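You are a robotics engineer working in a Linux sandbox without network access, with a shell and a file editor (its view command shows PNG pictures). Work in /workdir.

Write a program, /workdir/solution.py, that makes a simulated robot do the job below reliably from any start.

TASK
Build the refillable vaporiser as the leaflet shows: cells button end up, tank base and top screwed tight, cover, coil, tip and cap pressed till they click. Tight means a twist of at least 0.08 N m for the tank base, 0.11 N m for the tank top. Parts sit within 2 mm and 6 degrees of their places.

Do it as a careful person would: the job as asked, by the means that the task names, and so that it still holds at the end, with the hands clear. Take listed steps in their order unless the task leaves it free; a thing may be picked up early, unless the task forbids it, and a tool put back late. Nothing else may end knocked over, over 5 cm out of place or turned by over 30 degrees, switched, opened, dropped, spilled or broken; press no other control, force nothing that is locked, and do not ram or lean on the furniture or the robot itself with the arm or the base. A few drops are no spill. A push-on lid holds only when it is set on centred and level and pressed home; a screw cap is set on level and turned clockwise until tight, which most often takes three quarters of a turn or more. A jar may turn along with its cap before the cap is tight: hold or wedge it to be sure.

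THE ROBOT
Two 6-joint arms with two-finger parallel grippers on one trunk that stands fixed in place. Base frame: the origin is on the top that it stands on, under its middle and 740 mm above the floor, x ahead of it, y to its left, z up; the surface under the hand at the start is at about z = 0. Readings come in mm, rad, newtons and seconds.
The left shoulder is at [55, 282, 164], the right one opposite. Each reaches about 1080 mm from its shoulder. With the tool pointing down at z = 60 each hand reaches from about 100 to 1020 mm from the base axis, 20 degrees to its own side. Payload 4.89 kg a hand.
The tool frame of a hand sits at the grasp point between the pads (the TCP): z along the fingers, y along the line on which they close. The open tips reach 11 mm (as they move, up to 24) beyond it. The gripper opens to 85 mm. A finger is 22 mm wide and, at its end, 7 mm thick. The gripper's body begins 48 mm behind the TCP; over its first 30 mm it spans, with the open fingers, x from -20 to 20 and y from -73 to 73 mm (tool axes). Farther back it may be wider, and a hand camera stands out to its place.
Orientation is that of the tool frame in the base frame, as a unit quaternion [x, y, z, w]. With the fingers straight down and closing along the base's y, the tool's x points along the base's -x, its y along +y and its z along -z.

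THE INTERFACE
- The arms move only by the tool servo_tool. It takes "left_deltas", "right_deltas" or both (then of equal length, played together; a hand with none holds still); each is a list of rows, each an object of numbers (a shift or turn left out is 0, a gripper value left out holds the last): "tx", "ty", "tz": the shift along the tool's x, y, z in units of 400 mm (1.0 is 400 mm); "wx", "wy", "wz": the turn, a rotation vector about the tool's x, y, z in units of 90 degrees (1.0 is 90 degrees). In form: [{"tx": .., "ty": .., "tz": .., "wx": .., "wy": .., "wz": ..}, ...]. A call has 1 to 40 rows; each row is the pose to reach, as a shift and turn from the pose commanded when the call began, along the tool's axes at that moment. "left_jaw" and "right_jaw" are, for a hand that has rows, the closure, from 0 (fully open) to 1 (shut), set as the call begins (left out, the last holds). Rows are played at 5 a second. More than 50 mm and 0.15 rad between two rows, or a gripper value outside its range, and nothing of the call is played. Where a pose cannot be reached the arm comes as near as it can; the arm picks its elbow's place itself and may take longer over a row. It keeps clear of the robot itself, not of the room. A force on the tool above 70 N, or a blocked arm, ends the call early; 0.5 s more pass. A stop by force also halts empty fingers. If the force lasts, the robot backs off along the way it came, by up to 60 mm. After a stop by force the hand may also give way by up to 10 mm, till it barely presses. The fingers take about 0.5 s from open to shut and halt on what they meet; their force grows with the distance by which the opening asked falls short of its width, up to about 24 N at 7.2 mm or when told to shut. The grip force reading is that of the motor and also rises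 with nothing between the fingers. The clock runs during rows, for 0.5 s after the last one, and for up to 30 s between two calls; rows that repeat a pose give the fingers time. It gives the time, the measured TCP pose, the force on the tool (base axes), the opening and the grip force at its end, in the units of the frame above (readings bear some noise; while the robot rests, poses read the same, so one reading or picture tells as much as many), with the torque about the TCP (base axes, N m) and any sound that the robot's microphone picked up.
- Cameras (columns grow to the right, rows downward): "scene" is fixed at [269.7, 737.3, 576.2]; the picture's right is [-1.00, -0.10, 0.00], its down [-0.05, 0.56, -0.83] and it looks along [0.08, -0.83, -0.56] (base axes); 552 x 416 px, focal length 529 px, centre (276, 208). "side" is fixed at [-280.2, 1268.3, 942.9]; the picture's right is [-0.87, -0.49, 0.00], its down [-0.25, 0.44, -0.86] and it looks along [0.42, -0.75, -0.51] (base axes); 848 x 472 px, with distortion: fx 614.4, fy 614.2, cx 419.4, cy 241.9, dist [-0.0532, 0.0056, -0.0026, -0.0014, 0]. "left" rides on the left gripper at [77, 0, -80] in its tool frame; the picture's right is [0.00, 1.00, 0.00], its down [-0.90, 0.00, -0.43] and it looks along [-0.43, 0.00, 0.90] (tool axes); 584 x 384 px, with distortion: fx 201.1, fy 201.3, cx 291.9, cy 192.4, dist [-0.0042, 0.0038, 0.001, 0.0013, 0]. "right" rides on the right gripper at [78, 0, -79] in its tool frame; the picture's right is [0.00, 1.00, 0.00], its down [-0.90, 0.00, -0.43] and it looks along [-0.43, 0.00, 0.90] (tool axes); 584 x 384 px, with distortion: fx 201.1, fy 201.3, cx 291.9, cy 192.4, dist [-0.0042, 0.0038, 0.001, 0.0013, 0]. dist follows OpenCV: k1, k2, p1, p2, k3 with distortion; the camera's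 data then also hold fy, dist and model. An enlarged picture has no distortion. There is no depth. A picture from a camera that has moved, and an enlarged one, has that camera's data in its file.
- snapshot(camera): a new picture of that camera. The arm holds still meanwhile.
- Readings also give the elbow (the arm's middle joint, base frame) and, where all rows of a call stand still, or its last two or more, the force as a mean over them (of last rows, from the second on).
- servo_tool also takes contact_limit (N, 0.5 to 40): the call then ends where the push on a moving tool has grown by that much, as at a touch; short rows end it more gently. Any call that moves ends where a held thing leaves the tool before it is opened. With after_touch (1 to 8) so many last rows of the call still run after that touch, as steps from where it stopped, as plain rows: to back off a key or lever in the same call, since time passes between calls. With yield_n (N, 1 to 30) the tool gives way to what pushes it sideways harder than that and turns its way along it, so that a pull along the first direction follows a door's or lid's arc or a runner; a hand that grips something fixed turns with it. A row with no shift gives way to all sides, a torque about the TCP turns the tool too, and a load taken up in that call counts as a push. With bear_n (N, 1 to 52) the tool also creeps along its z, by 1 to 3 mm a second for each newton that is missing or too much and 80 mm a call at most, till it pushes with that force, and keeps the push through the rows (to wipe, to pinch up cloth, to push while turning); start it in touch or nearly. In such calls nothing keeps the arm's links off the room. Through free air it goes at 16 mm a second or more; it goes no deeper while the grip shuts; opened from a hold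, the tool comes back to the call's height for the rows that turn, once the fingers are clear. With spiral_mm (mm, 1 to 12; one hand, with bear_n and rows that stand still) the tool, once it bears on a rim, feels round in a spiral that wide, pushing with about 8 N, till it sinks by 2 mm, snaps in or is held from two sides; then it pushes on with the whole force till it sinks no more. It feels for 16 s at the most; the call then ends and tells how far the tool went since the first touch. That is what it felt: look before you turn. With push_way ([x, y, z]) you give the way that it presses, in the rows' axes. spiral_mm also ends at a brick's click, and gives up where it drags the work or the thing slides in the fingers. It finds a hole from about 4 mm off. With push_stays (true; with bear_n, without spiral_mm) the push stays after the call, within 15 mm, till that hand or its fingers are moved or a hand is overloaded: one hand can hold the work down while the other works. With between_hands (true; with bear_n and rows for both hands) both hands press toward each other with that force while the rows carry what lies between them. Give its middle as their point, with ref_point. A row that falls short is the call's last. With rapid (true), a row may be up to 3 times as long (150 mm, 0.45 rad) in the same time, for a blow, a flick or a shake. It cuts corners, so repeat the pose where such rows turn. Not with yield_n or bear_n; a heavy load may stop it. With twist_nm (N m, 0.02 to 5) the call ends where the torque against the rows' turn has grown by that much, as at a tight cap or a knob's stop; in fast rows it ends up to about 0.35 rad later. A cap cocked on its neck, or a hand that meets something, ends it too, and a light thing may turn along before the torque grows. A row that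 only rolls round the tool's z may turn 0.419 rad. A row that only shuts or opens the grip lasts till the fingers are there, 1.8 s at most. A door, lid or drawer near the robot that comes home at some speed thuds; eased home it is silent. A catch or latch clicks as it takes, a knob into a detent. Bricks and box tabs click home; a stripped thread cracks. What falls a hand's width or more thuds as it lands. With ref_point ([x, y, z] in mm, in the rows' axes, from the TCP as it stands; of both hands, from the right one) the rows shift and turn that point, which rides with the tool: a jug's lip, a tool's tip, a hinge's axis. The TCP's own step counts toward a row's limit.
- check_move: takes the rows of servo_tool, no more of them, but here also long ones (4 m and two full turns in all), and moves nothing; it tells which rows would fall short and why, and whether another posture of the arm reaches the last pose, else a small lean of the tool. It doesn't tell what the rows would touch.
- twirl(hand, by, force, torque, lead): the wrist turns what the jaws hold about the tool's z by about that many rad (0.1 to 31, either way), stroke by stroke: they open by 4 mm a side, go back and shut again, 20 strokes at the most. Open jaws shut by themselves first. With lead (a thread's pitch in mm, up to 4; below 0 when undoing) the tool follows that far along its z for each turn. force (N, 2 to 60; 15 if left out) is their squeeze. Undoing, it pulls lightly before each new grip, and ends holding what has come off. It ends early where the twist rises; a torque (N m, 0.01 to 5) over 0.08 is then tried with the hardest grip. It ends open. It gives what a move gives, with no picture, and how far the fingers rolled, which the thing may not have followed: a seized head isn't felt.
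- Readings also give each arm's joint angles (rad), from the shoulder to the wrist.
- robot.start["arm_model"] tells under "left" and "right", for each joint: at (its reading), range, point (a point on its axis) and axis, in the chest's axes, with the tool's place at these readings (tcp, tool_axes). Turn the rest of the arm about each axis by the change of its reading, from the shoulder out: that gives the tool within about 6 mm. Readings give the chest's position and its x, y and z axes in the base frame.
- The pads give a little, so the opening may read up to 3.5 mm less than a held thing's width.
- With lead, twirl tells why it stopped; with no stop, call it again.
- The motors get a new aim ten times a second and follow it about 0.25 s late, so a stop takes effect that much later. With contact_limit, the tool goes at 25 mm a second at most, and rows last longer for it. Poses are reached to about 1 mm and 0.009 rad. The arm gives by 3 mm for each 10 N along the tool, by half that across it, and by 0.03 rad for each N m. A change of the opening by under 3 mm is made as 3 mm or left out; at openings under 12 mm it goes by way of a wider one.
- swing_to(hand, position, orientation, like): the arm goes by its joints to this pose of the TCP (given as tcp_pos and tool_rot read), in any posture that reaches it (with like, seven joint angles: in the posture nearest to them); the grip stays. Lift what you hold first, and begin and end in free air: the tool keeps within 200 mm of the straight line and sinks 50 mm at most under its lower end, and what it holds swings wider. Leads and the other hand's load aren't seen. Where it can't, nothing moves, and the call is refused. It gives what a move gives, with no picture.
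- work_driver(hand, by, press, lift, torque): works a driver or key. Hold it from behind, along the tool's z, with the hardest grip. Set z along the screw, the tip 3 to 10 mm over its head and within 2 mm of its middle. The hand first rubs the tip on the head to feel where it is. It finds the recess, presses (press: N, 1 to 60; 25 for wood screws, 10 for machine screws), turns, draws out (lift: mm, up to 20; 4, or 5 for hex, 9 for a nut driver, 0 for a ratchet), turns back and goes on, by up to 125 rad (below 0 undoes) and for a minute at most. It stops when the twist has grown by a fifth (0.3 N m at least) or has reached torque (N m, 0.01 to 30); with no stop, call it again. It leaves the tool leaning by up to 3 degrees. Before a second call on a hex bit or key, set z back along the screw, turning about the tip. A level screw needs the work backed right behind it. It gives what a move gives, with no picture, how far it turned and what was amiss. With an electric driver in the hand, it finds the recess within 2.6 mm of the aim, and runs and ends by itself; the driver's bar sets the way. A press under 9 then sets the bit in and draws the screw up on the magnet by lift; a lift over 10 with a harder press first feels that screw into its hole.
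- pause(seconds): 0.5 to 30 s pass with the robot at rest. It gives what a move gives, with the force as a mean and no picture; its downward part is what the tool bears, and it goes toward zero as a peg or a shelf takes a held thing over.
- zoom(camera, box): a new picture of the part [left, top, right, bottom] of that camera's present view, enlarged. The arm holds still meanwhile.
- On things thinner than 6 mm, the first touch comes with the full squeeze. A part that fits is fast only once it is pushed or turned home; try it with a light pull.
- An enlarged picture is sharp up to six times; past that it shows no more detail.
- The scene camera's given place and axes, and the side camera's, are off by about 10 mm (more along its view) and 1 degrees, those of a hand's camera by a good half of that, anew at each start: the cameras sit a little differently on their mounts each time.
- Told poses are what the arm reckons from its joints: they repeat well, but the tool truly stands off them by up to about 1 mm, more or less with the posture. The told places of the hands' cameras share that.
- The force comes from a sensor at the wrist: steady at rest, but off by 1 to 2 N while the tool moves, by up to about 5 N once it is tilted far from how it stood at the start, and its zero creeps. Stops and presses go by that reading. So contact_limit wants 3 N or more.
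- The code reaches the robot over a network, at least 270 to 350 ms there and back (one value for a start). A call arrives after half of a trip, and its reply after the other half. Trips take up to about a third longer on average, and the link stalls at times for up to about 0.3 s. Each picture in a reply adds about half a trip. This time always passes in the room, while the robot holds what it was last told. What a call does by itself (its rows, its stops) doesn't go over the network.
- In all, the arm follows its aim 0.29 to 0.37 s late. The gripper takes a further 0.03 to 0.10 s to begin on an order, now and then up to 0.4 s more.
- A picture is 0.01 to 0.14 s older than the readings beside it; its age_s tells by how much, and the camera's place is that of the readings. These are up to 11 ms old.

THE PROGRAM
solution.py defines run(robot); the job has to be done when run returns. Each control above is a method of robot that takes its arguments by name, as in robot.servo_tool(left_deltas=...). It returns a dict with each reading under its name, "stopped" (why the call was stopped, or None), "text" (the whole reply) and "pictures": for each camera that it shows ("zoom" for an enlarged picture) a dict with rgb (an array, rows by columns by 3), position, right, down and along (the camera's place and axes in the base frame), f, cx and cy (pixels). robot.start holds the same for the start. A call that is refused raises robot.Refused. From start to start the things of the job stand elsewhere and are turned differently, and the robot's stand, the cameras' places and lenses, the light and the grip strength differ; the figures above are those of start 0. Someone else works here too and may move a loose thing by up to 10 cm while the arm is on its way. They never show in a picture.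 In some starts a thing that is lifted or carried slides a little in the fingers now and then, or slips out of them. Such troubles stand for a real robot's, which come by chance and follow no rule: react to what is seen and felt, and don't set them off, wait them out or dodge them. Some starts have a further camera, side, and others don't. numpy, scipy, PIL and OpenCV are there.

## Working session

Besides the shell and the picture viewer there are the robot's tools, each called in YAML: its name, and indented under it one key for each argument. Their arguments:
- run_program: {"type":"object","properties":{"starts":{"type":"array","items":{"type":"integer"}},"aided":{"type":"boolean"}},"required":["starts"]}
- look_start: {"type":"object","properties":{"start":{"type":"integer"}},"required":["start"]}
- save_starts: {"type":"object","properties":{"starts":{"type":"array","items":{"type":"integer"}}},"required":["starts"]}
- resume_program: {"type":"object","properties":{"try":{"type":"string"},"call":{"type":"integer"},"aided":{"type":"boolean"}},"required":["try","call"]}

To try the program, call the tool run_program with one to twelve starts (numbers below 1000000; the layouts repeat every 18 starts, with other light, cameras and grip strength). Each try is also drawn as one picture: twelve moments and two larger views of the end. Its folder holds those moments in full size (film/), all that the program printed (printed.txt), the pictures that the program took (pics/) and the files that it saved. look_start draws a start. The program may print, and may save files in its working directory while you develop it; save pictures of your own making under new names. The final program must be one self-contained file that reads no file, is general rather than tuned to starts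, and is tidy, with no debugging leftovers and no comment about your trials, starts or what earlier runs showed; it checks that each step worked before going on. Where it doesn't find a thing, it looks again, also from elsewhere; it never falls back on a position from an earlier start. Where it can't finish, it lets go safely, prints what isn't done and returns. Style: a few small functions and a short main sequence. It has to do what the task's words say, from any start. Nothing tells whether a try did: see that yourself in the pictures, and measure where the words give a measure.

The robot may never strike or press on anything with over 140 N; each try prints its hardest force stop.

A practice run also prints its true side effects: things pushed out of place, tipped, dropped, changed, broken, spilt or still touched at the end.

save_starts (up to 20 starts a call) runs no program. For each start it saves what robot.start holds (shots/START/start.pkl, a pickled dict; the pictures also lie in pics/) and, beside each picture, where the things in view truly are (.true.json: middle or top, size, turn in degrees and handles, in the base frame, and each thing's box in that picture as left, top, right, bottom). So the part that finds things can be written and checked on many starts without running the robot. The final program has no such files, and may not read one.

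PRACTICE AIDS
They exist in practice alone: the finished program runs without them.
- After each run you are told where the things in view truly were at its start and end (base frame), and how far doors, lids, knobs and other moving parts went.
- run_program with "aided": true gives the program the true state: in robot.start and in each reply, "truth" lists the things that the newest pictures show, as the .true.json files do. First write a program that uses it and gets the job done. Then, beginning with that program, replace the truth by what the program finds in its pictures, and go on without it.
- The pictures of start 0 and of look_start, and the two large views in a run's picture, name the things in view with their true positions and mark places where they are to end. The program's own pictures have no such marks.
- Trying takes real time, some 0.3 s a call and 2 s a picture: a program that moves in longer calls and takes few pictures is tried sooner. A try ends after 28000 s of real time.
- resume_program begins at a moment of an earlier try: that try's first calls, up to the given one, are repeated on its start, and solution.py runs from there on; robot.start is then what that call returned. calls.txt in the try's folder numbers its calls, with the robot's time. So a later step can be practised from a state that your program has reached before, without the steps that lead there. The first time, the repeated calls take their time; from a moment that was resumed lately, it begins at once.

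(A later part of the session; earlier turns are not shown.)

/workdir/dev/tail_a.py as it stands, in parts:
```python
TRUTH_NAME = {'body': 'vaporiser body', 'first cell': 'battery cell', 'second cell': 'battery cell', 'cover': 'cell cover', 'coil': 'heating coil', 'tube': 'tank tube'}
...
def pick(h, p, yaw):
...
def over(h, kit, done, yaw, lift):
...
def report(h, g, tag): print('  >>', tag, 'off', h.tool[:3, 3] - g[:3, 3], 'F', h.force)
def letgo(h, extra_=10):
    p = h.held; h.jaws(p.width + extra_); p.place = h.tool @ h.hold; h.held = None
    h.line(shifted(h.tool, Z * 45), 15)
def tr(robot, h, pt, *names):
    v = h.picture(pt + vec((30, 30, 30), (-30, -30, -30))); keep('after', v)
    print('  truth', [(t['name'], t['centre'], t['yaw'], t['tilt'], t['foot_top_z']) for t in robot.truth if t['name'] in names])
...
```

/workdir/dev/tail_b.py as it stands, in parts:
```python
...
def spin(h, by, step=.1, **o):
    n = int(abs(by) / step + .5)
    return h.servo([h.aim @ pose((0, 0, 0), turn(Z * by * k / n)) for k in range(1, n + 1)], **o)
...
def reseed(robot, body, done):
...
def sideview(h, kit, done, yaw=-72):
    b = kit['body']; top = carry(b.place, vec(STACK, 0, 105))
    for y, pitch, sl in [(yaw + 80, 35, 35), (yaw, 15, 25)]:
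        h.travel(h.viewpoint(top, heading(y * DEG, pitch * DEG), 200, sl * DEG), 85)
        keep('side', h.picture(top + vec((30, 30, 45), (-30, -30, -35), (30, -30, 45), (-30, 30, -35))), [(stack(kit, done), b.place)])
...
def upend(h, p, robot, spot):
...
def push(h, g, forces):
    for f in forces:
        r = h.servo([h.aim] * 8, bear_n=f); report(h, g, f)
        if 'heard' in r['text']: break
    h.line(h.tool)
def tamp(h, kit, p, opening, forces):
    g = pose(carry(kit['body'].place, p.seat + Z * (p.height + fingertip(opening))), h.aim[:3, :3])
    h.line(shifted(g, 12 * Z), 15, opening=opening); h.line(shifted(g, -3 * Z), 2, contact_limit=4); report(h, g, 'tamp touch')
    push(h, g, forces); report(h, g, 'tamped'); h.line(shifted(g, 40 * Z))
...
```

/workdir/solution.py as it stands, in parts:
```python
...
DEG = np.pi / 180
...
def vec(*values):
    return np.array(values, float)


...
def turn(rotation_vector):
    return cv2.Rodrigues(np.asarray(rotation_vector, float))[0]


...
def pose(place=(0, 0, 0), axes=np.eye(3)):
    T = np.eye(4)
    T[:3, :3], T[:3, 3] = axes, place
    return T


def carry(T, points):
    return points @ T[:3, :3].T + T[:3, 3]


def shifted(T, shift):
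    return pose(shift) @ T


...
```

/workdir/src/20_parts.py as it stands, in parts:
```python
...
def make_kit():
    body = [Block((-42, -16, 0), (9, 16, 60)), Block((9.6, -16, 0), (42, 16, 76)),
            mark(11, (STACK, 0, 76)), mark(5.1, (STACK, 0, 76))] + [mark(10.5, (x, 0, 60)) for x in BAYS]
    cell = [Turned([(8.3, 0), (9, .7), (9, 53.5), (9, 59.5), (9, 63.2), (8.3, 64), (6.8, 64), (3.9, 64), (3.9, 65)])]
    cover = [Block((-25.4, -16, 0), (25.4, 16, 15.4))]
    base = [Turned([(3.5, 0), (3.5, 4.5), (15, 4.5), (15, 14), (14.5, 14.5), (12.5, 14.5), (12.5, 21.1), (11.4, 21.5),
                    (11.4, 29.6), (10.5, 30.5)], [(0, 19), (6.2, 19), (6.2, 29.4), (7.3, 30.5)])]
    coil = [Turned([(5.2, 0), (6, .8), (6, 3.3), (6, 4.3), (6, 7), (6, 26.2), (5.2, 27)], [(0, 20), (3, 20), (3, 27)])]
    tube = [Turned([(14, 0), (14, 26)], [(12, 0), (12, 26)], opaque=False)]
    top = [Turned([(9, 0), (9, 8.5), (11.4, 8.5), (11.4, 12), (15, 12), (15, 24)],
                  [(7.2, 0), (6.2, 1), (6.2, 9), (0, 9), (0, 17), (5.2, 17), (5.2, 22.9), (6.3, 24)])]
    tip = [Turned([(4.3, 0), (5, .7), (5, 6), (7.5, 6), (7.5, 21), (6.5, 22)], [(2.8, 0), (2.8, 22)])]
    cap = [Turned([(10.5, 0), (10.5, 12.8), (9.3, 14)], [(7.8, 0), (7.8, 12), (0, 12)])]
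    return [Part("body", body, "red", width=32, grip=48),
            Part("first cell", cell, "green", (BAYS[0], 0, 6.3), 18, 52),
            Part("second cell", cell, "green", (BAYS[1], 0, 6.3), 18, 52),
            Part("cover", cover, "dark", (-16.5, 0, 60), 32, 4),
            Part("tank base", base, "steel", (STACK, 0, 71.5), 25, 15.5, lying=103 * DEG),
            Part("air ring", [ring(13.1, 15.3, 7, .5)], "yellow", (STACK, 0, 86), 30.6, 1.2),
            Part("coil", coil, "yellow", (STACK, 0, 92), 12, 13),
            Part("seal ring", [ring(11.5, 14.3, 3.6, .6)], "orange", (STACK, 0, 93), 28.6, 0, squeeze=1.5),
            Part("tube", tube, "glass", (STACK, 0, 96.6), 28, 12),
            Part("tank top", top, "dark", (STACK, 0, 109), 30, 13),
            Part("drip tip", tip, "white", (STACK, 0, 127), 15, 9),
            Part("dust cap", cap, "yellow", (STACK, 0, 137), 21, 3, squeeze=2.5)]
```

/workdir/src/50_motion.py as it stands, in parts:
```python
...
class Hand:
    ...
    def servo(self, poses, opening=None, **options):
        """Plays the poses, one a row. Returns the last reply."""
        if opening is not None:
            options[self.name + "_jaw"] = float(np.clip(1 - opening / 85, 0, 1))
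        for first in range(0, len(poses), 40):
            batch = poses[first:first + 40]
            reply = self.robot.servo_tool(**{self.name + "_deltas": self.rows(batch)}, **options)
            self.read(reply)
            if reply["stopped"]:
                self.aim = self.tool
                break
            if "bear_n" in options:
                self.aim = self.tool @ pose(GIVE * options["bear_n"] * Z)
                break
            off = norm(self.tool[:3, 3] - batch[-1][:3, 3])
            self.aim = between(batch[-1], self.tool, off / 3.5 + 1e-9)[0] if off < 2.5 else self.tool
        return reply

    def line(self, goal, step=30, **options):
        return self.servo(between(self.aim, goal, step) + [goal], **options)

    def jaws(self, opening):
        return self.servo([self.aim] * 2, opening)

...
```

```bash
cd /workdir && cat runs/015_start2/printed.txt | cut -c1-230; ls runs/015_start2 | grep ^k | tr '\n' ' '
```

```text
   #1 t469.7 l servo2 {'left_jaw': 0.506} p [259.8, 123.8, 206.2] F [-1.0, 1.8, -1.3] T [-0.29, -0.16, 0.01] w 42.4 0.1 
[-82, -88, -76, -93, -82, -68, -53, -34, -16, -99, -57, -52, -43, -35, -94, -82, -67, -49, -30, -11, -7, -63, -57, -52]
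   #2 t475.7 l servo23  p [607.8, -274.3, 95.9] F [-0.9, 0.0, -0.7] T [-0.01, -0.11, 0.02] w 42.4 0.1 
   #4 t478.0 l servo4  p [573.0, -212.7, 79.0] F [-0.2, 0.0, -0.5] T [0.02, 0.0, 0.02] w 42.4 0.0 
measure tank top [ 574. -209.    0.] -> [ 574.08 -209.02    1.19] yaw 1.9 0.34 0.44
   #6 t479.9 l servo2 {'left_jaw': 0.506} p [573.8, -209.4, 78.7] F [-0.2, 0.1, -0.1] T [-0.01, -0.02, 0.02] w 42.4 0.0 
   #7 t481.6 l servo4  p [573.9, -209.4, 37.5] F [-0.3, 0.2, 0.0] T [-0.03, -0.03, 0.03] w 42.4 0.1 
   settle [0.18 0.38 0.43]
   #8 t484.1 l servo2 {'left_jaw': 0.753} p [573.8, -209.4, 37.7] F [-0.8, 0.1, -0.1] T [-0.02, -0.11, 0.02] w 29.6 44.0 
   #9 t486.0 l servo5  p [573.8, -208.8, 82.6] F [-0.2, 0.5, -1.1] T [-0.06, -0.02, 0.02] w 29.6 44.2 
   #10 t490.0 l servo15  p [294.1, 17.3, 218.7] F [0.1, -0.1, -0.7] T [0.03, 0.02, 0.02] w 29.6 44.0 
   #12 t492.6 l servo6  p [268.5, 95.6, 199.3] F [0.3, 0.2, -0.5] T [-0.03, 0.04, 0.03] w 29.6 44.6 
measure stack [266. 113.   0.] -> [265.72 113.47   0.55] yaw -71.8 0.59 0.61
   #14 t495.2 l servo2  p [273.3, 89.1, 189.5] F [-0.3, 0.3, -0.8] T [-0.06, -0.01, 0.03] w 29.6 45.0 
inhand tank top [ 0.13  0.   36.51] -> [-1.02  0.4  38.57] [ -1.34  -0.09 -57.28] 0.6
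   #16 t497.2 l servo3  p [273.3, 88.9, 165.1] F [0.2, 0.2, -0.3] T [-0.03, 0.05, 0.03] w 29.6 44.2 
   settle [ 0.5  -0.07  0.96]
[ 0.65 -0.19  2.22  2.03  1.57 -0.6 ]
   #17 t499.9 l servo9  p [273.5, 88.9, 165.3] F [-0.1, 0.1, -0.9] T [-0.02, 0.01, 0.03] w 29.6 44.5 
   #18 t502.4 l servo13 {'contact_limit': 4} p [273.9, 89.0, 154.8] F [-0.1, 0.4, -0.9] T [0.07, 0.01, 0.03] w 29.6 44.1 stopped in row 8 (left hand): the force on the tool changed by as much as was asked; the commanded pose now l
  >> down off [0.1  0.17 8.74] F [-0.1  0.4 -0.9]
  truth [('vaporiser body', [266.0, 113.0, 38.0], -72.0, 0, [0.0, 76.0]), ('tank top', [274.0, 89.0, 129.0], 97.0, 0, [117.0, 141.0])]
   #20 t506.1 l servo10 {'bear_n': 8, 'twist_nm': 0.07} p [273.5, 88.9, 152.4] F [-0.5, 1.3, 5.5] T [-0.04, 0.03, 0.05] w 29.6 44.0 
  >> spin off [-0.3   0.07  6.34] F [-0.5  1.3  5.5]
  truth [('vaporiser body', [266.0, 113.0, 38.0], -73.0, 0, [0.0, 76.0]), ('tank top', [273.0, 89.0, 127.0], 17.0, 0, [115.0, 139.0])]
   #22 t509.9 l servo10 {'bear_n': 8, 'twist_nm': 0.07} p [273.7, 88.4, 152.1] F [-1.6, 1.6, 7.9] T [-0.01, 0.05, 0.04] w 29.6 44.0 
  >> spin off [-0.1  -0.43  6.04] F [-1.6  1.6  7.9]
  truth [('vaporiser body', [266.0, 113.0, 38.0], -73.0, 0, [0.0, 76.0]), ('tank top', [273.0, 89.0, 127.0], -63.0, 0, [115.0, 139.0])]
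   #24 t513.3 l servo10 {'bear_n': 8, 'twist_nm': 0.07} p [273.5, 88.3, 151.8] F [-2.4, 0.9, 8.2] T [0.03, 0.27, 0.04] w 29.6 43.8 
  >> spin off [-0.3  -0.53  5.74] F [-2.4  0.9  8.2]
  truth [('vaporiser body', [266.0, 113.0, 38.0], -73.0, 0, [0.0, 76.0]), ('tank top', [274.0, 89.0, 126.0], -144.0, 0, [114.0, 138.0])]
   #26 t516.6 l servo10 {'bear_n': 8, 'twist_nm': 0.07} p [273.2, 88.6, 151.6] F [-1.3, 0.7, 5.1] T [0.08, -0.03, 0.04] w 29.6 44.1 
  >> spin off [-0.6  -0.23  5.54] F [-1.3  0.7  5.1]
  truth [('vaporiser body', [266.0, 113.0, 38.0], -73.0, 0, [0.0, 76.0]), ('tank top', [273.0, 89.0, 126.0], 136.0, 0, [114.0, 138.0])]
   #28 t518.4 l servo2  p [273.2, 88.6, 151.5] F [-0.2, 0.1, 0.1] T [0.03, -0.01, 0.01] w 29.6 43.7 
   #29 t519.9 l servo2 {'left_jaw': 0.529} p [273.2, 88.6, 151.5] F [-0.2, -0.2, 0.1] T [0.02, -0.01, 0.03] w 39.7 0.1 
   #30 t523.6 l servo14  p [273.2, 88.8, 151.1] F [-0.2, -0.3, -0.7] T [0.04, -0.04, 0.03] w 39.7 0.0 
   #31 t525.1 l servo2 {'left_jaw': 0.765} p [273.3, 88.7, 151.3] F [-0.3, -0.5, 0.4] T [0.02, -0.04, 0.02] w 30.0 39.8 
   #32 t528.4 l servo10 {'bear_n': 8, 'twist_nm': 0.07} p [274.2, 88.4, 151.1] F [-2.0, 1.5, 9.9] T [0.07, 0.07, 0.04] w 30.0 39.4 
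  >> spin off [ 0.4  -0.43  5.04] F [-2.   1.5  9.9]
  truth [('vaporiser body', [266.0, 113.0, 38.0], -73.0, 0, [0.0, 76.0]), ('tank top', [274.0, 88.0, 126.0], 56.0, 0, [114.0, 138.0])]
   #34 t531.9 l servo10 {'bear_n': 8, 'twist_nm': 0.07} p [274.0, 88.3, 150.9] F [-0.7, -1.4, 7.6] T [-0.07, 0.04, 0.05] w 30.0 39.3 
  >> spin off [ 0.2  -0.53  4.84] F [-0.7 -1.4  7.6]
  truth [('vaporiser body', [266.0, 113.0, 38.0], -73.0, 0, [0.0, 76.0]), ('tank top', [274.0, 89.0, 126.0], -24.0, 0, [114.0, 138.0])]
   #36 t535.3 l servo10 {'bear_n': 8, 'twist_nm': 0.07} p [273.8, 88.1, 150.7] F [-1.5, 0.5, 7.7] T [0.09, 0.07, 0.04] w 30.0 39.6 
  >> spin off [-0.   -0.73  4.64] F [-1.5  0.5  7.7]
  truth [('vaporiser body', [266.0, 113.0, 38.0], -73.0, 0, [0.0, 76.0]), ('tank top', [274.0, 88.0, 125.0], -104.0, 0, [113.0, 137.0])]
   #38 t538.6 l servo10 {'bear_n': 8, 'twist_nm': 0.07} p [273.6, 88.3, 150.4] F [-2.1, 2.2, 7.4] T [-0.08, -0.02, 0.03] w 30.0 39.5 
  >> spin off [-0.2  -0.53  4.34] F [-2.1  2.2  7.4]
  truth [('vaporiser body', [266.0, 113.0, 38.0], -73.0, 0, [0.0, 76.0]), ('tank top', [274.0, 88.0, 125.0], 176.0, 0, [113.0, 137.0])]
   #40 t540.4 l servo2  p [273.6, 88.3, 150.5] F [-1.3, 1.2, 2.3] T [-0.05, -0.04, 0.03] w 30.0 39.8 
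   #41 t541.9 l servo2 {'left_jaw': 0.529} p [273.8, 88.3, 149.5] F [-0.4, 1.0, -0.4] T [-0.12, -0.04, 0.02] w 40.3 0.0 
   #42 t545.6 l servo14  p [273.9, 88.5, 149.5] F [-0.3, 0.6, -0.1] T [-0.08, -0.03, 0.02] w 40.3 0.0 
   #43 t547.1 l servo2 {'left_jaw': 0.765} p [273.9, 88.5, 149.6] F [0.0, -0.3, 0.5] T [-0.02, -0.02, 0.02] w 30.0 40.5 
   #44 t550.0 l servo10 {'bear_n': 8, 'twist_nm': 0.07} p [274.3, 88.5, 149.3] F [-0.5, -1.0, 7.8] T [-0.05, 0.07, 0.03] w 30.0 39.8 
  >> spin off [ 0.5  -0.33  3.24] F [-0.5 -1.   7.8]
  truth [('vaporiser body', [266.0, 113.0, 38.0], -73.0, 0, [0.0, 76.0]), ('tank top', [274.0, 88.0, 125.0], 95.0, 0, [113.0, 137.0])]
   #46 t553.4 l servo10 {'bear_n': 8, 'twist_nm': 0.07} p [274.2, 88.2, 149.1] F [0.1, -2.5, 7.3] T [0.1, 0.14, 0.04] w 30.0 40.1 
  >> spin off [ 0.4  -0.63  3.04] F [ 0.1 -2.5  7.3]
  truth [('vaporiser body', [266.0, 113.0, 38.0], -73.0, 0, [0.0, 76.0]), ('tank top', [274.0, 88.0, 125.0], 15.0, 0, [113.0, 137.0])]
   #48 t556.7 l servo10 {'bear_n': 8, 'twist_nm': 0.07} p [273.8, 88.2, 148.9] F [-0.2, -1.8, 7.7] T [0.04, 0.11, 0.05] w 30.0 40.3 
  >> spin off [-0.   -0.63  2.84] F [-0.2 -1.8  7.7]
  truth [('vaporiser body', [266.0, 113.0, 38.0], -73.0, 0, [0.0, 76.0]), ('tank top', [274.0, 89.0, 125.0], -65.0, 0, [113.0, 137.0])]
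   #50 t560.1 l servo10 {'bear_n': 8, 'twist_nm': 0.07} p [273.9, 88.2, 148.6] F [-2.0, 1.2, 7.7] T [0.07, -0.02, 0.04] w 30.0 40.3 
  >> spin off [ 0.1  -0.63  2.54] F [-2.   1.2  7.7]
  truth [('vaporiser body', [267.0, 113.0, 38.0], -73.0, 0, [0.0, 76.0]), ('tank top', [274.0, 88.0, 124.0], -145.0, 0, [112.0, 136.0])]
   #52 t561.9 l servo2  p [273.8, 88.3, 148.7] F [-1.2, 0.7, 2.5] T [-0.01, -0.07, 0.03] w 30.0 40.8 
   #53 t563.3 l servo2 {'left_jaw': 0.529} p [274.1, 88.2, 147.5] F [-0.7, 0.3, -0.6] T [-0.04, -0.09, 0.01] w 40.3 0.1 
   #54 t567.2 l servo14  p [274.2, 88.3, 147.7] F [-0.8, 0.4, -0.7] T [-0.04, -0.09, 0.02] w 40.3 0.1 
   #55 t568.7 l servo2 {'left_jaw': 0.765} p [273.9, 88.4, 148.1] F [-0.3, 0.3, 2.2] T [-0.06, -0.02, 0.02] w 30.0 40.9 
   #56 t571.6 l servo10 {'bear_n': 8, 'twist_nm': 0.07} p [274.0, 88.4, 147.8] F [-1.6, 1.1, 8.4] T [0.08, 0.03, 0.03] w 30.0 40.9 
  >> spin off [ 0.2  -0.43  1.74] F [-1.6  1.1  8.4]
  truth [('vaporiser body', [267.0, 113.0, 38.0], -73.0, 0, [0.0, 76.0]), ('tank top', [274.0, 88.0, 124.0], 135.0, 0, [112.0, 136.0])]
   #58 t575.0 l servo10 {'bear_n': 8, 'twist_nm': 0.07} p [273.9, 88.5, 147.6] F [0.0, -1.6, 7.7] T [0.01, 0.08, 0.03] w 30.0 40.7 
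  >> spin off [ 0.1  -0.33  1.54] F [ 0.  -1.6  7.7]
  truth [('vaporiser body', [267.0, 113.0, 38.0], -73.0, 0, [0.0, 76.0]), ('tank top', [274.0, 88.0, 124.0], 54.0, 0, [112.0, 136.0])]
   #60 t578.8 l servo10 {'bear_n': 8, 'twist_nm': 0.07} p [274.0, 88.4, 147.6] F [0.0, -1.9, 7.8] T [0.02, 0.07, 0.03] w 30.0 40.7 
  >> spin off [ 0.2  -0.43  1.54] F [ 0.  -1.9  7.8]
  truth [('vaporiser body', [267.0, 113.0, 38.0], -73.0, 0, [0.0, 76.0]), ('tank top', [274.0, 88.0, 124.0], -26.0, 0, [112.0, 136.0])]
   #62 t582.1 l servo10 {'bear_n': 8, 'twist_nm': 0.07} p [274.0, 88.4, 147.3] F [-0.6, -1.6, 8.0] T [0.03, 0.02, 0.03] w 30.0 40.5 
  >> spin off [ 0.2  -0.43  1.24] F [-0.6 -1.6  8. ]
  truth [('vaporiser body', [267.0, 113.0, 38.0], -73.0, 0, [0.0, 76.0]), ('tank top', [274.0, 89.0, 123.0], -106.0, 0, [111.0, 135.0])]
   #64 t583.9 l servo2  p [274.0, 88.3, 147.3] F [-0.8, 0.2, 2.7] T [-0.01, -0.06, 0.03] w 30.0 41.1 
   #65 t585.4 l servo2 {'left_jaw': 0.529} p [274.1, 88.4, 146.2] F [-0.1, 0.2, -0.6] T [-0.03, 0.0, 0.02] w 39.7 0.1 
   #66 t589.1 l servo14  p [273.9, 88.7, 146.3] F [-0.4, 0.2, -0.2] T [-0.03, -0.04, 0.02] w 39.7 0.1 
   #67 t590.6 l servo2 {'left_jaw': 0.765} p [273.5, 89.0, 146.9] F [0.2, -0.4, -0.2] T [0.03, -0.04, 0.03] w 29.6 39.5 
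   #68 t593.5 l servo10 {'bear_n': 8, 'twist_nm': 0.07} p [274.4, 88.5, 146.5] F [0.2, 1.8, 7.8] T [0.05, -0.08, 0.03] w 29.6 39.8 
  >> spin off [ 0.6  -0.33  0.44] F [0.2 1.8 7.8]
  truth [('vaporiser body', [267.0, 113.0, 38.0], -74.0, 0, [0.0, 76.0]), ('tank top', [274.0, 88.0, 123.0], 174.0, 0, [111.0, 135.0])]
   #70 t597.8 l servo10 {'bear_n': 8, 'twist_nm': 0.07} p [274.6, 87.7, 146.5] F [0.7, 0.2, 0.3] T [0.0, -0.07, -0.06] w 29.6 39.5 stopped in row 10 (left hand): the torque grew by the amount asked; the commanded pose is now the m
  >> spin off [ 0.8  -1.13  0.44] F [0.7 0.2 0.3]
  truth [('vaporiser body', [267.0, 113.0, 38.0], -74.0, 0, [0.0, 76.0]), ('tank top', [274.0, 88.0, 123.0], 95.0, 0, [111.0, 135.0])]
k000_tank_top.jpg k001_tank_top.jpg k002_stack.jpg k003_stack.jpg k004_hand_tank_top.jpg k005_after.jpg k006_after.jpg k007_after.jpg k008_after.jpg k009_after.jpg k010_after.jpg k011_after.jpg k012_after.jpg k013_after.jpg k014_after.jpg k015_after.jpg k016_after.jpg k017_after.jpg k018_after.jpg k019_after.jpg k020_after.jpg k021_after.jpg k022_after.jpg k023_after.jpg 
```

```bash
cd /workdir && sed -i 's/(STACK, 0, 109)/(STACK, 0, 111)/; s/(STACK, 0, 127)/(STACK, 0, 129)/; s/(STACK, 0, 137)/(STACK, 0, 139)/' src/20_parts.py && sed -i 's/pose(GIVE \* options\["bear_n"\] \* Z)/pose((1 + GIVE * options["bear_n"]) * Z)/' src/50_motion.py
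cat > dev/x3.py <<'EOF'
def go(robot):
    done = ['first cell', 'second cell', 'cover', 'tank base', 'air ring', 'coil', 'seal ring', 'tube', 'tank top']
    bench, kit, h, R = reseed(robot, (267, 113, -74), done); yaw = -72 * DEG
    def T(n): tr(robot, h, carry(kit['body'].place, kit[n].seat), TRUTH_NAME.get(n, n), 'vaporiser body')
    h.servo([h.aim] * 4, bear_n=22)
    for i in range(10):
        spin(h, .1, .033, bear_n=22); T('tank top')
        if h.torque[2] > .26: break
    h.line(h.tool); h.jaws(42); h.line(shifted(h.tool, 40 * Z)); T('tank top')
    p = kit['drip tip']
    upend(h, p, robot, vec(400, 10, 0))
    pick(h, p, -60 * DEG)
    g = over(h, kit, done, yaw, 12)
    h.line(shifted(g, -2 * Z), 2, contact_limit=4); report(h, g, 'down')
    push(h, g, [5]); letgo(h, 8); T('drip tip'); tamp(h, kit, p, 0, [10, 15, 20, 28, 36, 48]); done.append('drip tip'); T('drip tip')
    sideview(h, kit, done)
    p = kit['dust cap']
    pick(h, p, -60 * DEG)
    g = over(h, kit, done, yaw, 18)
    h.line(shifted(g, -2 * Z), 2, contact_limit=3); report(h, g, 'down')
    letgo(h, 8); T('dust cap'); tamp(h, kit, p, 0, [6, 10, 15, 20, 28, 36, 48]); done.append('dust cap'); T('dust cap')
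    sideview(h, kit, done)
EOF
cat src/*.py dev/dbg.py dev/tail_a.py dev/tail_b.py dev/x3.py > solution.py
```

```text
(no output)
```

resume_program:
  try: "015_start2"
  call: 328
  aided: true

```text
start 2: the program ran to its end; ended at 753 s after 112 calls; force stops 0; side effects: none; picture: runs/016_start2/film.png
truly, at the start (base frame, mm): vaporiser body middle [256.0, 112.0, 38.0], turned -58.0 degrees; battery cell middle [272.0, 200.0, 33.0], turned 115.0 degrees; battery cell middle [408.0, 95.0, 33.0], turned -95.0 degrees; air ring middle [334.0, -79.0, 17.0], turned -90.0 degrees; seal ring middle [334.0, -131.0, 16.0], turned -90.0 degrees; tank tube middle [470.0, 67.0, 13.0], turned -39.0 degrees; cell cover middle [447.0, -12.0, 8.0], turned 94.0 degrees; tank base middle [353.0, -220.0, 15.0], turned -71.0 degrees; heating coil middle [300.0, 27.0, 6.0], turned -60.0 degrees; tank top middle [574.0, -209.0, 12.0], turned -86.0 degrees; drip tip middle [364.0, 141.0, 8.0], turned -123.0 degrees; dust cap middle [274.0, -237.0, 7.0], turned 28.0 degrees; leaflet middle [614.0, 41.0, 133.0], turned -89.0 degrees; dosing plunger middle [384.0, 406.0, 63.0], turned -90.0 degrees; dosing plunger middle [384.0, 450.0, 63.0], turned -90.0 degrees; dosing plunger middle [384.0, 494.0, 63.0], turned -90.0 degrees
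truly, at the end (base frame, mm): vaporiser body middle [339.0, 47.0, 38.0], turned 126.0 degrees; air ring middle [324.0, 68.0, 89.0], turned 49.0 degrees; seal ring middle [324.0, 67.0, 95.0], turned 22.0 degrees; tank tube middle [324.0, 67.0, 110.0], turned 141.0 degrees; cell cover middle [349.0, 34.0, 68.0], turned -54.0 degrees; tank base middle [324.0, 68.0, 87.0], turned 115.0 degrees; heating coil middle [324.0, 68.0, 106.0], turned -112.0 degrees; tank top middle [278.0, 38.0, 12.0], turned 89.0 degrees; drip tip middle [369.0, 138.0, 8.0], turned -30.0 degrees; dust cap middle [272.0, 80.0, 7.0], turned 16.0 degrees; dosing plunger middle [384.0, 406.0, 63.0], turned -90.0 degrees; thumb nut middle [294.0, 415.0, 9.0], turned -90.0 degrees; leaflet middle [612.0, 43.0, 133.0], turned -90.0 degrees; dosing plunger middle [384.0, 450.0, 63.0], turned -90.0 degrees; dosing plunger middle [384.0, 494.0, 63.0], turned -90.0 degrees
0.1  0.1  0.1]
   #94 t716.6 l servo2 {'left_jaw': 0.659} p [271.5, 80.4, 163.7] F [-0.2, 0.3, 0.3] T [-0.05, 0.0, 0.04] w 29.6 0.0 heard: thud
   #95 t718.4 l servo4  p [271.4, 80.5, 208.7] F [0.0, -0.3, -0.5] T [0.04, 0.01, 0.02] w 29.6 0.1 
  truth [('vaporiser body', [338.0, 48.0, 38.0], 127.0, 0, [0.0, 76.0]), ('dust cap', [272.0, 80.0, 7.0], 16.0, 0, [0.0, 14.0])]
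   #97 t720.3 l servo3 {'left_jaw': 1.0} p [271.6, 80.2, 188.7] F [-0.4, 0.1, -0.3] T [-0.02, -0.04, 0.03] w 0.0 36.4 
   #98 t723.0 l servo9 {'contact_limit': 4} p [271.5, 80.3, 173.6] F [-0.3, 0.7, -0.1] T [-0.1, -0.01, 0.03] w 0.0 36.0 
  >> tamp touch off [-0.49 -0.05 -3.38] F [-0.3  0.7 -0.1]
   #99 t725.5 l servo8 {'bear_n': 6} p [271.6, 79.8, 158.5] F [0.1, 0.0, 0.0] T [-0.01, 0.01, 0.03] w 0.0 36.3 
  >> 6 off [ -0.39  -0.55 -18.48] F [0.1 0.  0. ]
   #100 t728.0 l servo8 {'bear_n': 10} p [271.8, 80.0, 130.8] F [-0.1, 0.1, -0.2] T [-0.01, 0.0, 0.04] w 0.0 35.5 
  >> 10 off [ -0.19  -0.35 -46.18] F [-0.1  0.1 -0.2]
   #101 t730.5 l servo8 {'bear_n': 15} p [271.5, 79.9, 90.6] F [-1.0, 0.3, 0.1] T [-0.05, -0.14, 0.04] w 0.0 36.3 
  >> 15 off [ -0.49  -0.45 -86.38] F [-1.   0.3  0.1]
   #102 t733.1 l servo8 {'bear_n': 20} p [272.2, 80.0, 42.2] F [-0.5, 0.4, 0.2] T [-0.06, -0.05, 0.03] w 0.0 36.6 
  >> 20 off [   0.21   -0.35 -134.78] F [-0.5  0.4  0.2]
   #103 t735.5 l servo8 {'bear_n': 28} p [272.1, 80.4, 32.1] F [-10.1, 10.0, 32.4] T [-0.01, -0.36, 0.22] w 0.0 35.2 
  >> 28 off [   0.11    0.05 -144.88] F [-10.1  10.   32.4]
   #104 t738.0 l servo8 {'bear_n': 36} p [272.2, 80.7, 31.2] F [-8.0, 7.4, 37.8] T [0.12, 0.16, 0.07] w 0.0 34.9 
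  >> 36 off [   0.21    0.35 -145.78] F [-8.   7.4 37.8]
   #105 t740.5 l servo8 {'bear_n': 48} p [271.9, 80.7, 30.8] F [-10.6, 8.7, 49.8] T [0.23, 0.17, 0.06] w 0.0 34.8 
  >> 48 off [  -0.09    0.35 -146.18] F [-10.6   8.7  49.8]
   #106 t741.9 l servo2  p [271.9, 80.4, 33.5] F [-2.4, 2.4, 11.7] T [0.0, 0.05, 0.02] w 0.0 35.0 
  >> tamped off [  -0.09    0.05 -143.48] F [-2.4  2.4 11.7]
   #107 t744.4 l servo8  p [272.3, 79.9, 213.2] F [-0.1, 0.5, -0.3] T [-0.07, 0.0, 0.01] w 0.0 36.0 
  truth [('vaporiser body', [339.0, 47.0, 38.0], 126.0, 0, [0.0, 76.0]), ('dust cap', [272.0, 80.0, 7.0], 16.0, 0, [0.0, 14.0])]
   #109 t748.6 l servo14 {'left_jaw': 0.0} p [189.9, 66.7, 152.3] F [-3.3, -0.8, 0.4] T [0.11, -0.34, 0.08] w 85.3 0.1 
   #111 t752.7 l servo13 {'left_jaw': 0.0} p [258.2, 115.1, 202.6] F [-0.9, 1.7, -1.0] T [-0.28, -0.13, 0.01] w 85.3 0.0
```

```bash
cd /workdir && cat runs/016_start2/printed.txt | grep -v 'servo[0-9]*  p' | cut -c1-200; ls runs/016_start2 | grep ^k | tr '\n' ' '
```

```text
   #1 t567.8 l servo4 {'bear_n': 22} p [286.7, 80.2, 144.1] F [0.0, 0.0, 20.0] T [-0.41, -0.11, 0.01] w 20.4 2.4 
   #2 t569.2 l servo3 {'bear_n': 22} p [286.6, 79.9, 143.8] F [-0.3, -1.1, 21.6] T [-0.3, -0.08, 0.02] w 20.8 3.4 
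  truth [('vaporiser body', [334.0, 88.0, 42.0], 180.0, 7, [0.0, 84.0]), ('tank top', [278.0, 38.0, 12.0], 89.0, 180, [0.0, 24.0])]
   #4 t571.2 l servo3 {'bear_n': 22} p [286.7, 80.2, 143.7] F [-0.5, -0.9, 20.9] T [-0.31, -0.05, 0.02] w 20.8 3.4 
  truth [('vaporiser body', [335.0, 85.0, 42.0], 175.0, 7, [0.0, 84.0]), ('tank top', [278.0, 38.0, 12.0], 89.0, 180, [0.0, 24.0])]
   #6 t573.2 l servo3 {'bear_n': 22} p [287.2, 79.9, 143.3] F [-1.1, -1.4, 23.1] T [-0.35, -0.04, 0.03] w 21.2 4.7 
  truth [('vaporiser body', [335.0, 80.0, 42.0], 169.0, 8, [0.0, 83.0]), ('tank top', [278.0, 38.0, 12.0], 89.0, 180, [0.0, 24.0])]
   #8 t575.2 l servo3 {'bear_n': 22} p [286.0, 80.3, 143.4] F [-0.9, -1.1, 21.3] T [-0.32, 0.03, 0.01] w 21.2 4.3 
  truth [('vaporiser body', [335.0, 76.0, 42.0], 163.0, 8, [0.0, 84.0]), ('tank top', [278.0, 38.0, 12.0], 89.0, 180, [0.0, 24.0])]
   #10 t577.1 l servo3 {'bear_n': 22} p [286.4, 79.6, 143.2] F [-1.6, -1.3, 23.2] T [-0.38, 0.05, 0.02] w 21.2 4.1 
  truth [('vaporiser body', [335.0, 72.0, 42.0], 158.0, 9, [0.0, 84.0]), ('tank top', [278.0, 38.0, 12.0], 89.0, 180, [0.0, 24.0])]
   #12 t579.1 l servo3 {'bear_n': 22} p [286.2, 80.2, 143.2] F [-1.7, -1.5, 21.8] T [-0.33, 0.11, 0.02] w 21.2 4.8 
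  truth [('vaporiser body', [334.0, 68.0, 42.0], 152.0, 9, [0.0, 84.0]), ('tank top', [278.0, 38.0, 12.0], 89.0, 180, [0.0, 24.0])]
   #14 t581.2 l servo3 {'bear_n': 22} p [286.1, 79.8, 143.1] F [-1.7, -1.6, 21.2] T [-0.28, 0.07, 0.02] w 21.2 4.6 
  truth [('vaporiser body', [333.0, 63.0, 42.0], 146.0, 10, [0.0, 85.0]), ('tank top', [278.0, 38.0, 12.0], 89.0, 180, [0.0, 24.0])]
   #16 t583.1 l servo3 {'bear_n': 22} p [286.4, 79.7, 143.0] F [-2.2, -1.5, 21.6] T [-0.26, 0.09, 0.03] w 21.2 4.8 
  truth [('vaporiser body', [331.0, 60.0, 42.0], 141.0, 10, [0.0, 84.0]), ('tank top', [278.0, 38.0, 12.0], 89.0, 180, [0.0, 24.0])]
   #18 t585.1 l servo3 {'bear_n': 22} p [286.5, 79.9, 143.0] F [-1.8, -1.4, 21.6] T [-0.27, 0.2, 0.01] w 21.2 4.5 
  truth [('vaporiser body', [330.0, 56.0, 42.0], 135.0, 11, [0.0, 84.0]), ('tank top', [278.0, 38.0, 12.0], 89.0, 180, [0.0, 24.0])]
   #20 t587.0 l servo3 {'bear_n': 22} p [286.1, 79.7, 142.9] F [-2.5, -0.9, 21.4] T [-0.32, 0.19, 0.0] w 21.2 4.9 
  truth [('vaporiser body', [327.0, 53.0, 42.0], 130.0, 11, [0.0, 84.0]), ('tank top', [278.0, 38.0, 12.0], 89.0, 180, [0.0, 24.0])]
   #23 t591.1 l servo2 {'left_jaw': 0.506} p [285.5, 81.7, 144.3] F [-0.4, 0.4, -0.4] T [-0.04, -0.01, 0.01] w 42.0 0.0 
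  truth [('vaporiser body', [333.0, 54.0, 38.0], 127.0, 0, [0.0, 76.0]), ('tank top', [278.0, 38.0, 12.0], 89.0, 180, [0.0, 24.0])]
measure drip tip [358.17 131.67   7.5 ] -> [362.   133.25   7.73] yaw 47.5 0.11 0.11
[(np.float64(6.49188821611772), 1), (np.float64(-4.148234640154461), -1)]
   #30 t601.7 l servo12 {'left_jaw': 0.706} p [371.9, 149.1, 71.8] F [0.3, 4.5, -2.9] T [-0.74, 0.14, 0.12] w 24.8 0.0 
   #31 t604.3 l servo6 {'contact_limit': 5} p [372.1, 149.0, 40.4] F [0.4, 4.2, -1.2] T [-0.66, 0.09, 0.13] w 24.8 0.1 stopped in row 5 (left hand): the force on the tool changed by as much as was ask
   #32 t605.8 l servo2 {'left_jaw': 0.929} p [372.4, 149.3, 40.9] F [1.0, 5.4, -0.3] T [-0.67, 0.12, 0.12] w 5.7 0.1 
inhand drip tip [ 3.4   0.   38.13] -> [ 2.66  0.58 37.59] [ 48.46  -0.15 -30.58] 0.1
[-93, -63, 12, -4, -12, -99, -30, -18, -6, -5, -6, -64]
upright? [-0.  0.  1.] [416.59  38.74  19.09]
inhand drip tip [ 3.4   0.   38.13] -> [ 3.36  0.   38.12] [ 46.86   0.04 -32.97] 0.01
   #38 t618.1 l servo9 {'contact_limit': 3} p [416.4, 38.3, 22.9] F [0.0, 6.5, -2.5] T [-0.86, 0.17, 0.35] w 5.7 0.1 stopped in row 3 (left hand): the force on the tool changed by as much as was asked
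  >> stand off [-0.19 -0.44  3.81] F [ 0.   6.5 -2.5]
   #39 t619.6 l servo2 {'left_jaw': 0.706} p [416.3, 38.3, 22.8] F [0.0, 6.6, -3.2] T [-0.88, 0.18, 0.34] w 24.8 0.2 
  truth [('drip tip', [369.0, 138.0, 8.0], -30.0, 90, [-3.0, 18.0])]
measure drip tip [399.78   9.44   0.  ] -> [398.13  12.24   0.02] yaw -0.0 0.04 0.02
   #46 t631.0 l servo2 {'left_jaw': 0.682} p [398.3, 13.0, 77.0] F [0.2, -0.2, -0.3] T [0.03, 0.04, 0.02] w 27.5 0.0 
   settle [-0.07 -0.46  0.1 ]
   #48 t634.2 l servo2 {'left_jaw': 0.929} p [398.2, 12.7, 33.4] F [0.2, 0.0, -0.4] T [0.0, 0.04, 0.03] w 5.7 0.1 
measure stack [267. 113.   0.] -> [264.3  108.33  -0.09] yaw -70.5 0.1 0.12
inhand drip tip [-0.47  0.   33.38] -> [ 0.21  0.32 33.58] [ -2.65  -0.28 -57.23] 0.18
   settle [0.14 0.44 0.08]
   #57 t648.4 l servo8 {'contact_limit': 4} p [272.8, 84.5, 160.0] F [-0.5, 0.3, -0.3] T [-0.05, -0.06, 0.02] w 5.7 0.0 
  >> down off [ 0.06  0.06 -2.28] F [-0.5  0.3 -0.3]
   #58 t650.9 l servo8 {'bear_n': 5} p [272.9, 84.2, 146.2] F [-0.4, 0.3, 0.4] T [-0.05, -0.04, 0.02] w 5.7 0.2 
  >> 5 off [  0.16  -0.24 -16.08] F [-0.4  0.3  0.4]
   #60 t653.7 l servo2 {'left_jaw': 0.729} p [272.9, 84.0, 149.5] F [-0.4, 0.5, -0.1] T [-0.06, -0.04, 0.0] w 22.9 0.1 
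  truth [('vaporiser body', [333.0, 54.0, 38.0], 127.0, 0, [0.0, 76.0]), ('drip tip', [369.0, 138.0, 8.0], -30.0, 90, [-3.0, 18.0])]
   #63 t657.3 l servo2 {'left_jaw': 1.0} p [273.2, 84.1, 187.0] F [0.1, 0.4, 0.4] T [-0.05, 0.03, 0.02] w 0.0 36.1 
   #64 t660.0 l servo9 {'contact_limit': 4} p [272.8, 84.3, 171.7] F [-0.4, 0.1, 0.4] T [-0.02, -0.04, 0.02] w 0.0 36.1 
  >> tamp touch off [-0.09  0.3  -3.43] F [-0.4  0.1  0.4]
   #65 t662.5 l servo8 {'bear_n': 10} p [272.9, 84.3, 144.5] F [0.1, -0.1, 0.1] T [0.01, 0.04, 0.04] w 0.0 36.1 
  >> 10 off [  0.01   0.3  -30.63] F [ 0.1 -0.1  0.1]
   #66 t665.0 l servo8 {'bear_n': 15} p [273.0, 84.2, 104.0] F [-0.3, -0.2, 0.1] T [0.03, -0.03, 0.03] w 0.0 36.7 
  >> 15 off [  0.11   0.2  -71.13] F [-0.3 -0.2  0.1]
   #67 t667.5 l servo8 {'bear_n': 20} p [273.1, 84.6, 74.3] F [-2.3, 2.7, 1.9] T [-0.12, -0.2, 0.12] w 0.0 36.3 
  >> 20 off [   0.21    0.6  -100.83] F [-2.3  2.7  1.9]
   #68 t670.1 l servo8 {'bear_n': 28} p [271.9, 84.8, 41.7] F [-4.6, 5.2, 8.0] T [-0.21, -0.5, 0.23] w 0.0 36.1 
  >> 28 off [  -0.99    0.8  -133.43] F [-4.6  5.2  8. ]
   #69 t672.6 l servo8 {'bear_n': 36} p [272.8, 84.5, 24.1] F [-10.9, 8.7, 36.3] T [-0.16, -0.54, 0.38] w 0.0 36.3 
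  >> 36 off [  -0.09    0.5  -151.03] F [-10.9   8.7  36.3]
   #70 t675.1 l servo8 {'bear_n': 48} p [272.9, 84.4, 24.1] F [-12.8, 10.0, 47.9] T [-0.03, -0.39, 0.44] w 0.0 36.0 
  >> 48 off [   0.01    0.4  -151.03] F [-12.8  10.   47.9]
  >> tamped off [  -0.49    0.5  -150.93] F [-2.4  2.2  4.5]
  truth [('vaporiser body', [338.0, 48.0, 38.0], 127.0, 0, [0.0, 76.0]), ('drip tip', [369.0, 138.0, 8.0], -30.0, 90, [-3.0, 18.0])]
   #74 t683.1 l servo14 {'left_jaw': 0.0} p [190.9, 69.9, 152.4] F [-2.8, 0.0, 0.2] T [0.02, -0.31, 0.01] w 84.8 0.0 
   #76 t687.2 l servo13 {'left_jaw': 0.0} p [259.2, 118.8, 203.1] F [-0.5, 2.0, -0.9] T [-0.32, -0.08, -0.02] w 84.8 0.1 
measure dust cap [ 274. -237.    0.] -> [ 274.   -237.35    0.45] yaw 0.6 0.48 0.04
   #82 t695.9 l servo2 {'left_jaw': 0.612} p [274.2, -237.4, 68.8] F [-0.1, 0.0, -0.2] T [0.01, -0.01, 0.01] w 33.2 0.0 
   settle [-0.1  -0.45  0.35]
   #84 t699.1 l servo2 {'left_jaw': 0.782} p [274.2, -236.8, 28.0] F [-1.2, 0.1, 1.6] T [-0.1, -0.05, 0.03] w 18.9 2.2 
measure stack [264.3  108.33  -0.09] -> [263.13 104.58  -0.24] yaw -69.9 0.09 0.1
inhand dust cap [-0.41  0.   27.55] -> [-2.32  0.4  30.06] [ -1.05  -0.47 -57.28] 0.45
   settle [ 0.45 -0.27  0.41]
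   #93 t715.1 l servo11 {'contact_limit': 3} p [271.6, 80.4, 163.7] F [-0.1, 0.1, 0.1] T [-0.02, 0.0, 0.03] w 18.9 1.7 
  >> down off [-0.25 -0.33 -2.61] F [-0.1  0.1  0.1]
   #94 t716.6 l servo2 {'left_jaw': 0.659} p [271.5, 80.4, 163.7] F [-0.2, 0.3, 0.3] T [-0.05, 0.0, 0.04] w 29.6 0.0 heard: thud
  truth [('vaporiser body', [338.0, 48.0, 38.0], 127.0, 0, [0.0, 76.0]), ('dust cap', [272.0, 80.0, 7.0], 16.0, 0, [0.0, 14.0])]
   #97 t720.3 l servo3 {'left_jaw': 1.0} p [271.6, 80.2, 188.7] F [-0.4, 0.1, -0.3] T [-0.02, -0.04, 0.03] w 0.0 36.4 
   #98 t723.0 l servo9 {'contact_limit': 4} p [271.5, 80.3, 173.6] F [-0.3, 0.7, -0.1] T [-0.1, -0.01, 0.03] w 0.0 36.0 
  >> tamp touch off [-0.49 -0.05 -3.38] F [-0.3  0.7 -0.1]
   #99 t725.5 l servo8 {'bear_n': 6} p [271.6, 79.8, 158.5] F [0.1, 0.0, 0.0] T [-0.01, 0.01, 0.03] w 0.0 36.3 
  >> 6 off [ -0.39  -0.55 -18.48] F [0.1 0.  0. ]
   #100 t728.0 l servo8 {'bear_n': 10} p [271.8, 80.0, 130.8] F [-0.1, 0.1, -0.2] T [-0.01, 0.0, 0.04] w 0.0 35.5 
  >> 10 off [ -0.19  -0.35 -46.18] F [-0.1  0.1 -0.2]
   #101 t730.5 l servo8 {'bear_n': 15} p [271.5, 79.9, 90.6] F [-1.0, 0.3, 0.1] T [-0.05, -0.14, 0.04] w 0.0 36.3 
  >> 15 off [ -0.49  -0.45 -86.38] F [-1.   0.3  0.1]
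   #102 t733.1 l servo8 {'bear_n': 20} p [272.2, 80.0, 42.2] F [-0.5, 0.4, 0.2] T [-0.06, -0.05, 0.03] w 0.0 36.6 
  >> 20 off [   0.21   -0.35 -134.78] F [-0.5  0.4  0.2]
   #103 t735.5 l servo8 {'bear_n': 28} p [272.1, 80.4, 32.1] F [-10.1, 10.0, 32.4] T [-0.01, -0.36, 0.22] w 0.0 35.2 
  >> 28 off [   0.11    0.05 -144.88] F [-10.1  10.   32.4]
   #104 t738.0 l servo8 {'bear_n': 36} p [272.2, 80.7, 31.2] F [-8.0, 7.4, 37.8] T [0.12, 0.16, 0.07] w 0.0 34.9 
  >> 36 off [   0.21    0.35 -145.78] F [-8.   7.4 37.8]
   #105 t740.5 l servo8 {'bear_n': 48} p [271.9, 80.7, 30.8] F [-10.6, 8.7, 49.8] T [0.23, 0.17, 0.06] w 0.0 34.8 
  >> 48 off [  -0.09    0.35 -146.18] F [-10.6   8.7  49.8]
  >> tamped off [  -0.09    0.05 -143.48] F [-2.4  2.4 11.7]
  truth [('vaporiser body', [339.0, 47.0, 38.0], 126.0, 0, [0.0, 76.0]), ('dust cap', [272.0, 80.0, 7.0], 16.0, 0, [0.0, 14.0])]
   #109 t748.6 l servo14 {'left_jaw': 0.0} p [189.9, 66.7, 152.3] F [-3.3, -0.8, 0.4] T [0.11, -0.34, 0.08] w 85.3 0.1 
   #111 t752.7 l servo13 {'left_jaw': 0.0} p [258.2, 115.1, 202.6] F [-0.9, 1.7, -1.0] T [-0.28, -0.13, 0.01] w 85.3 0.0 
k000_after.jpg k001_after.jpg k002_after.jpg k003_after.jpg k004_after.jpg k005_after.jpg k006_after.jpg k007_after.jpg k008_after.jpg k009_after.jpg k010_after.jpg k011_drip_tip.jpg k012_drip_tip.jpg k013_hand_drip_tip.jpg k014_hand_drip_tip.jpg k015_after.jpg k016_drip_tip.jpg k017_drip_tip.jpg k018_stack.jpg k019_stack.jpg k020_hand_drip_tip.jpg k021_after.jpg k022_after.jpg k023_side.jpg k024_side.jpg k025_dust_cap.jpg k026_dust_cap.jpg k027_stack.jpg k028_stack.jpg k029_hand_dust_cap.jpg k030_after.jpg k031_after.jpg k032_side.jpg k033_side.jpg 
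```

```bash
cd /workdir
cat > dev/x3.py <<'EOF'
def go(robot):
    done = ['first cell', 'second cell', 'cover', 'tank base', 'air ring', 'coil', 'seal ring', 'tube']
    bench, kit, h, R = reseed(robot, (266, 113, -72), done); yaw = -72 * DEG; robot.loud = False
    def T(n): tr(robot, h, carry(kit['body'].place, kit[n].seat), TRUTH_NAME.get(n, n), 'vaporiser body')
    T('tube')
    h.jaws(42)
    pick(h, kit['tank top'], -75 * DEG)
    g = over(h, kit, done, yaw, 20)
    spin(h, h.joints[5] - 2.8, .4)
    h.line(shifted(h.aim, -22 * Z), 2, contact_limit=4); report(h, g, 'down'); T('tank top')
    for k in range(6):
        r = spin(h, 5.6, .2, bear_n=8, twist_nm=.07); report(h, g, 'spin')
        if r['stopped']: break
        h.line(h.tool); h.jaws(40); spin(h, h.joints[5] - 2.8, .4); h.jaws(20)
    T('tank top')
    h.servo([h.aim] * 4, bear_n=22)
    for i in range(6):
        spin(h, .1, .033, bear_n=22); T('tank top')
        if h.torque[2] > .26: break
    h.line(h.tool); letgo(h, 10); T('tank top'); done.append('tank top')
    p = kit['drip tip']; R0 = turn(-58 * DEG * Z)
    p.place = pose(vec(364, 141, 7.5) - (turn(58 * DEG * Z) @ turn(90 * DEG * Y)) @ p.middle, turn(58 * DEG * Z) @ turn(90 * DEG * Y))
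    upend(h, p, robot, vec(400, 10, 0))
    pick(h, p, -60 * DEG)
    assert h.grip_force > 10
    g = over(h, kit, done, yaw, 12)
    h.line(shifted(g, -2 * Z), 2, contact_limit=4); report(h, g, 'down')
    push(h, g, [5]); letgo(h, 8); T('drip tip'); tamp(h, kit, p, 0, [10, 15, 20, 28, 36, 48]); done.append('drip tip'); T('drip tip')
    sideview(h, kit, done)
    p = kit['dust cap']
    pick(h, p, -60 * DEG)
    g = over(h, kit, done, yaw, 18)
    h.line(shifted(g, -2 * Z), 2, contact_limit=3); report(h, g, 'down')
    letgo(h, 8); T('dust cap'); tamp(h, kit, p, 0, [6, 10, 15, 20, 28, 36, 48]); done.append('dust cap'); T('dust cap')
    sideview(h, kit, done)
EOF
cat src/*.py dev/dbg.py dev/tail_a.py dev/tail_b.py dev/x3.py > solution.py
```

```text
(no output)
```

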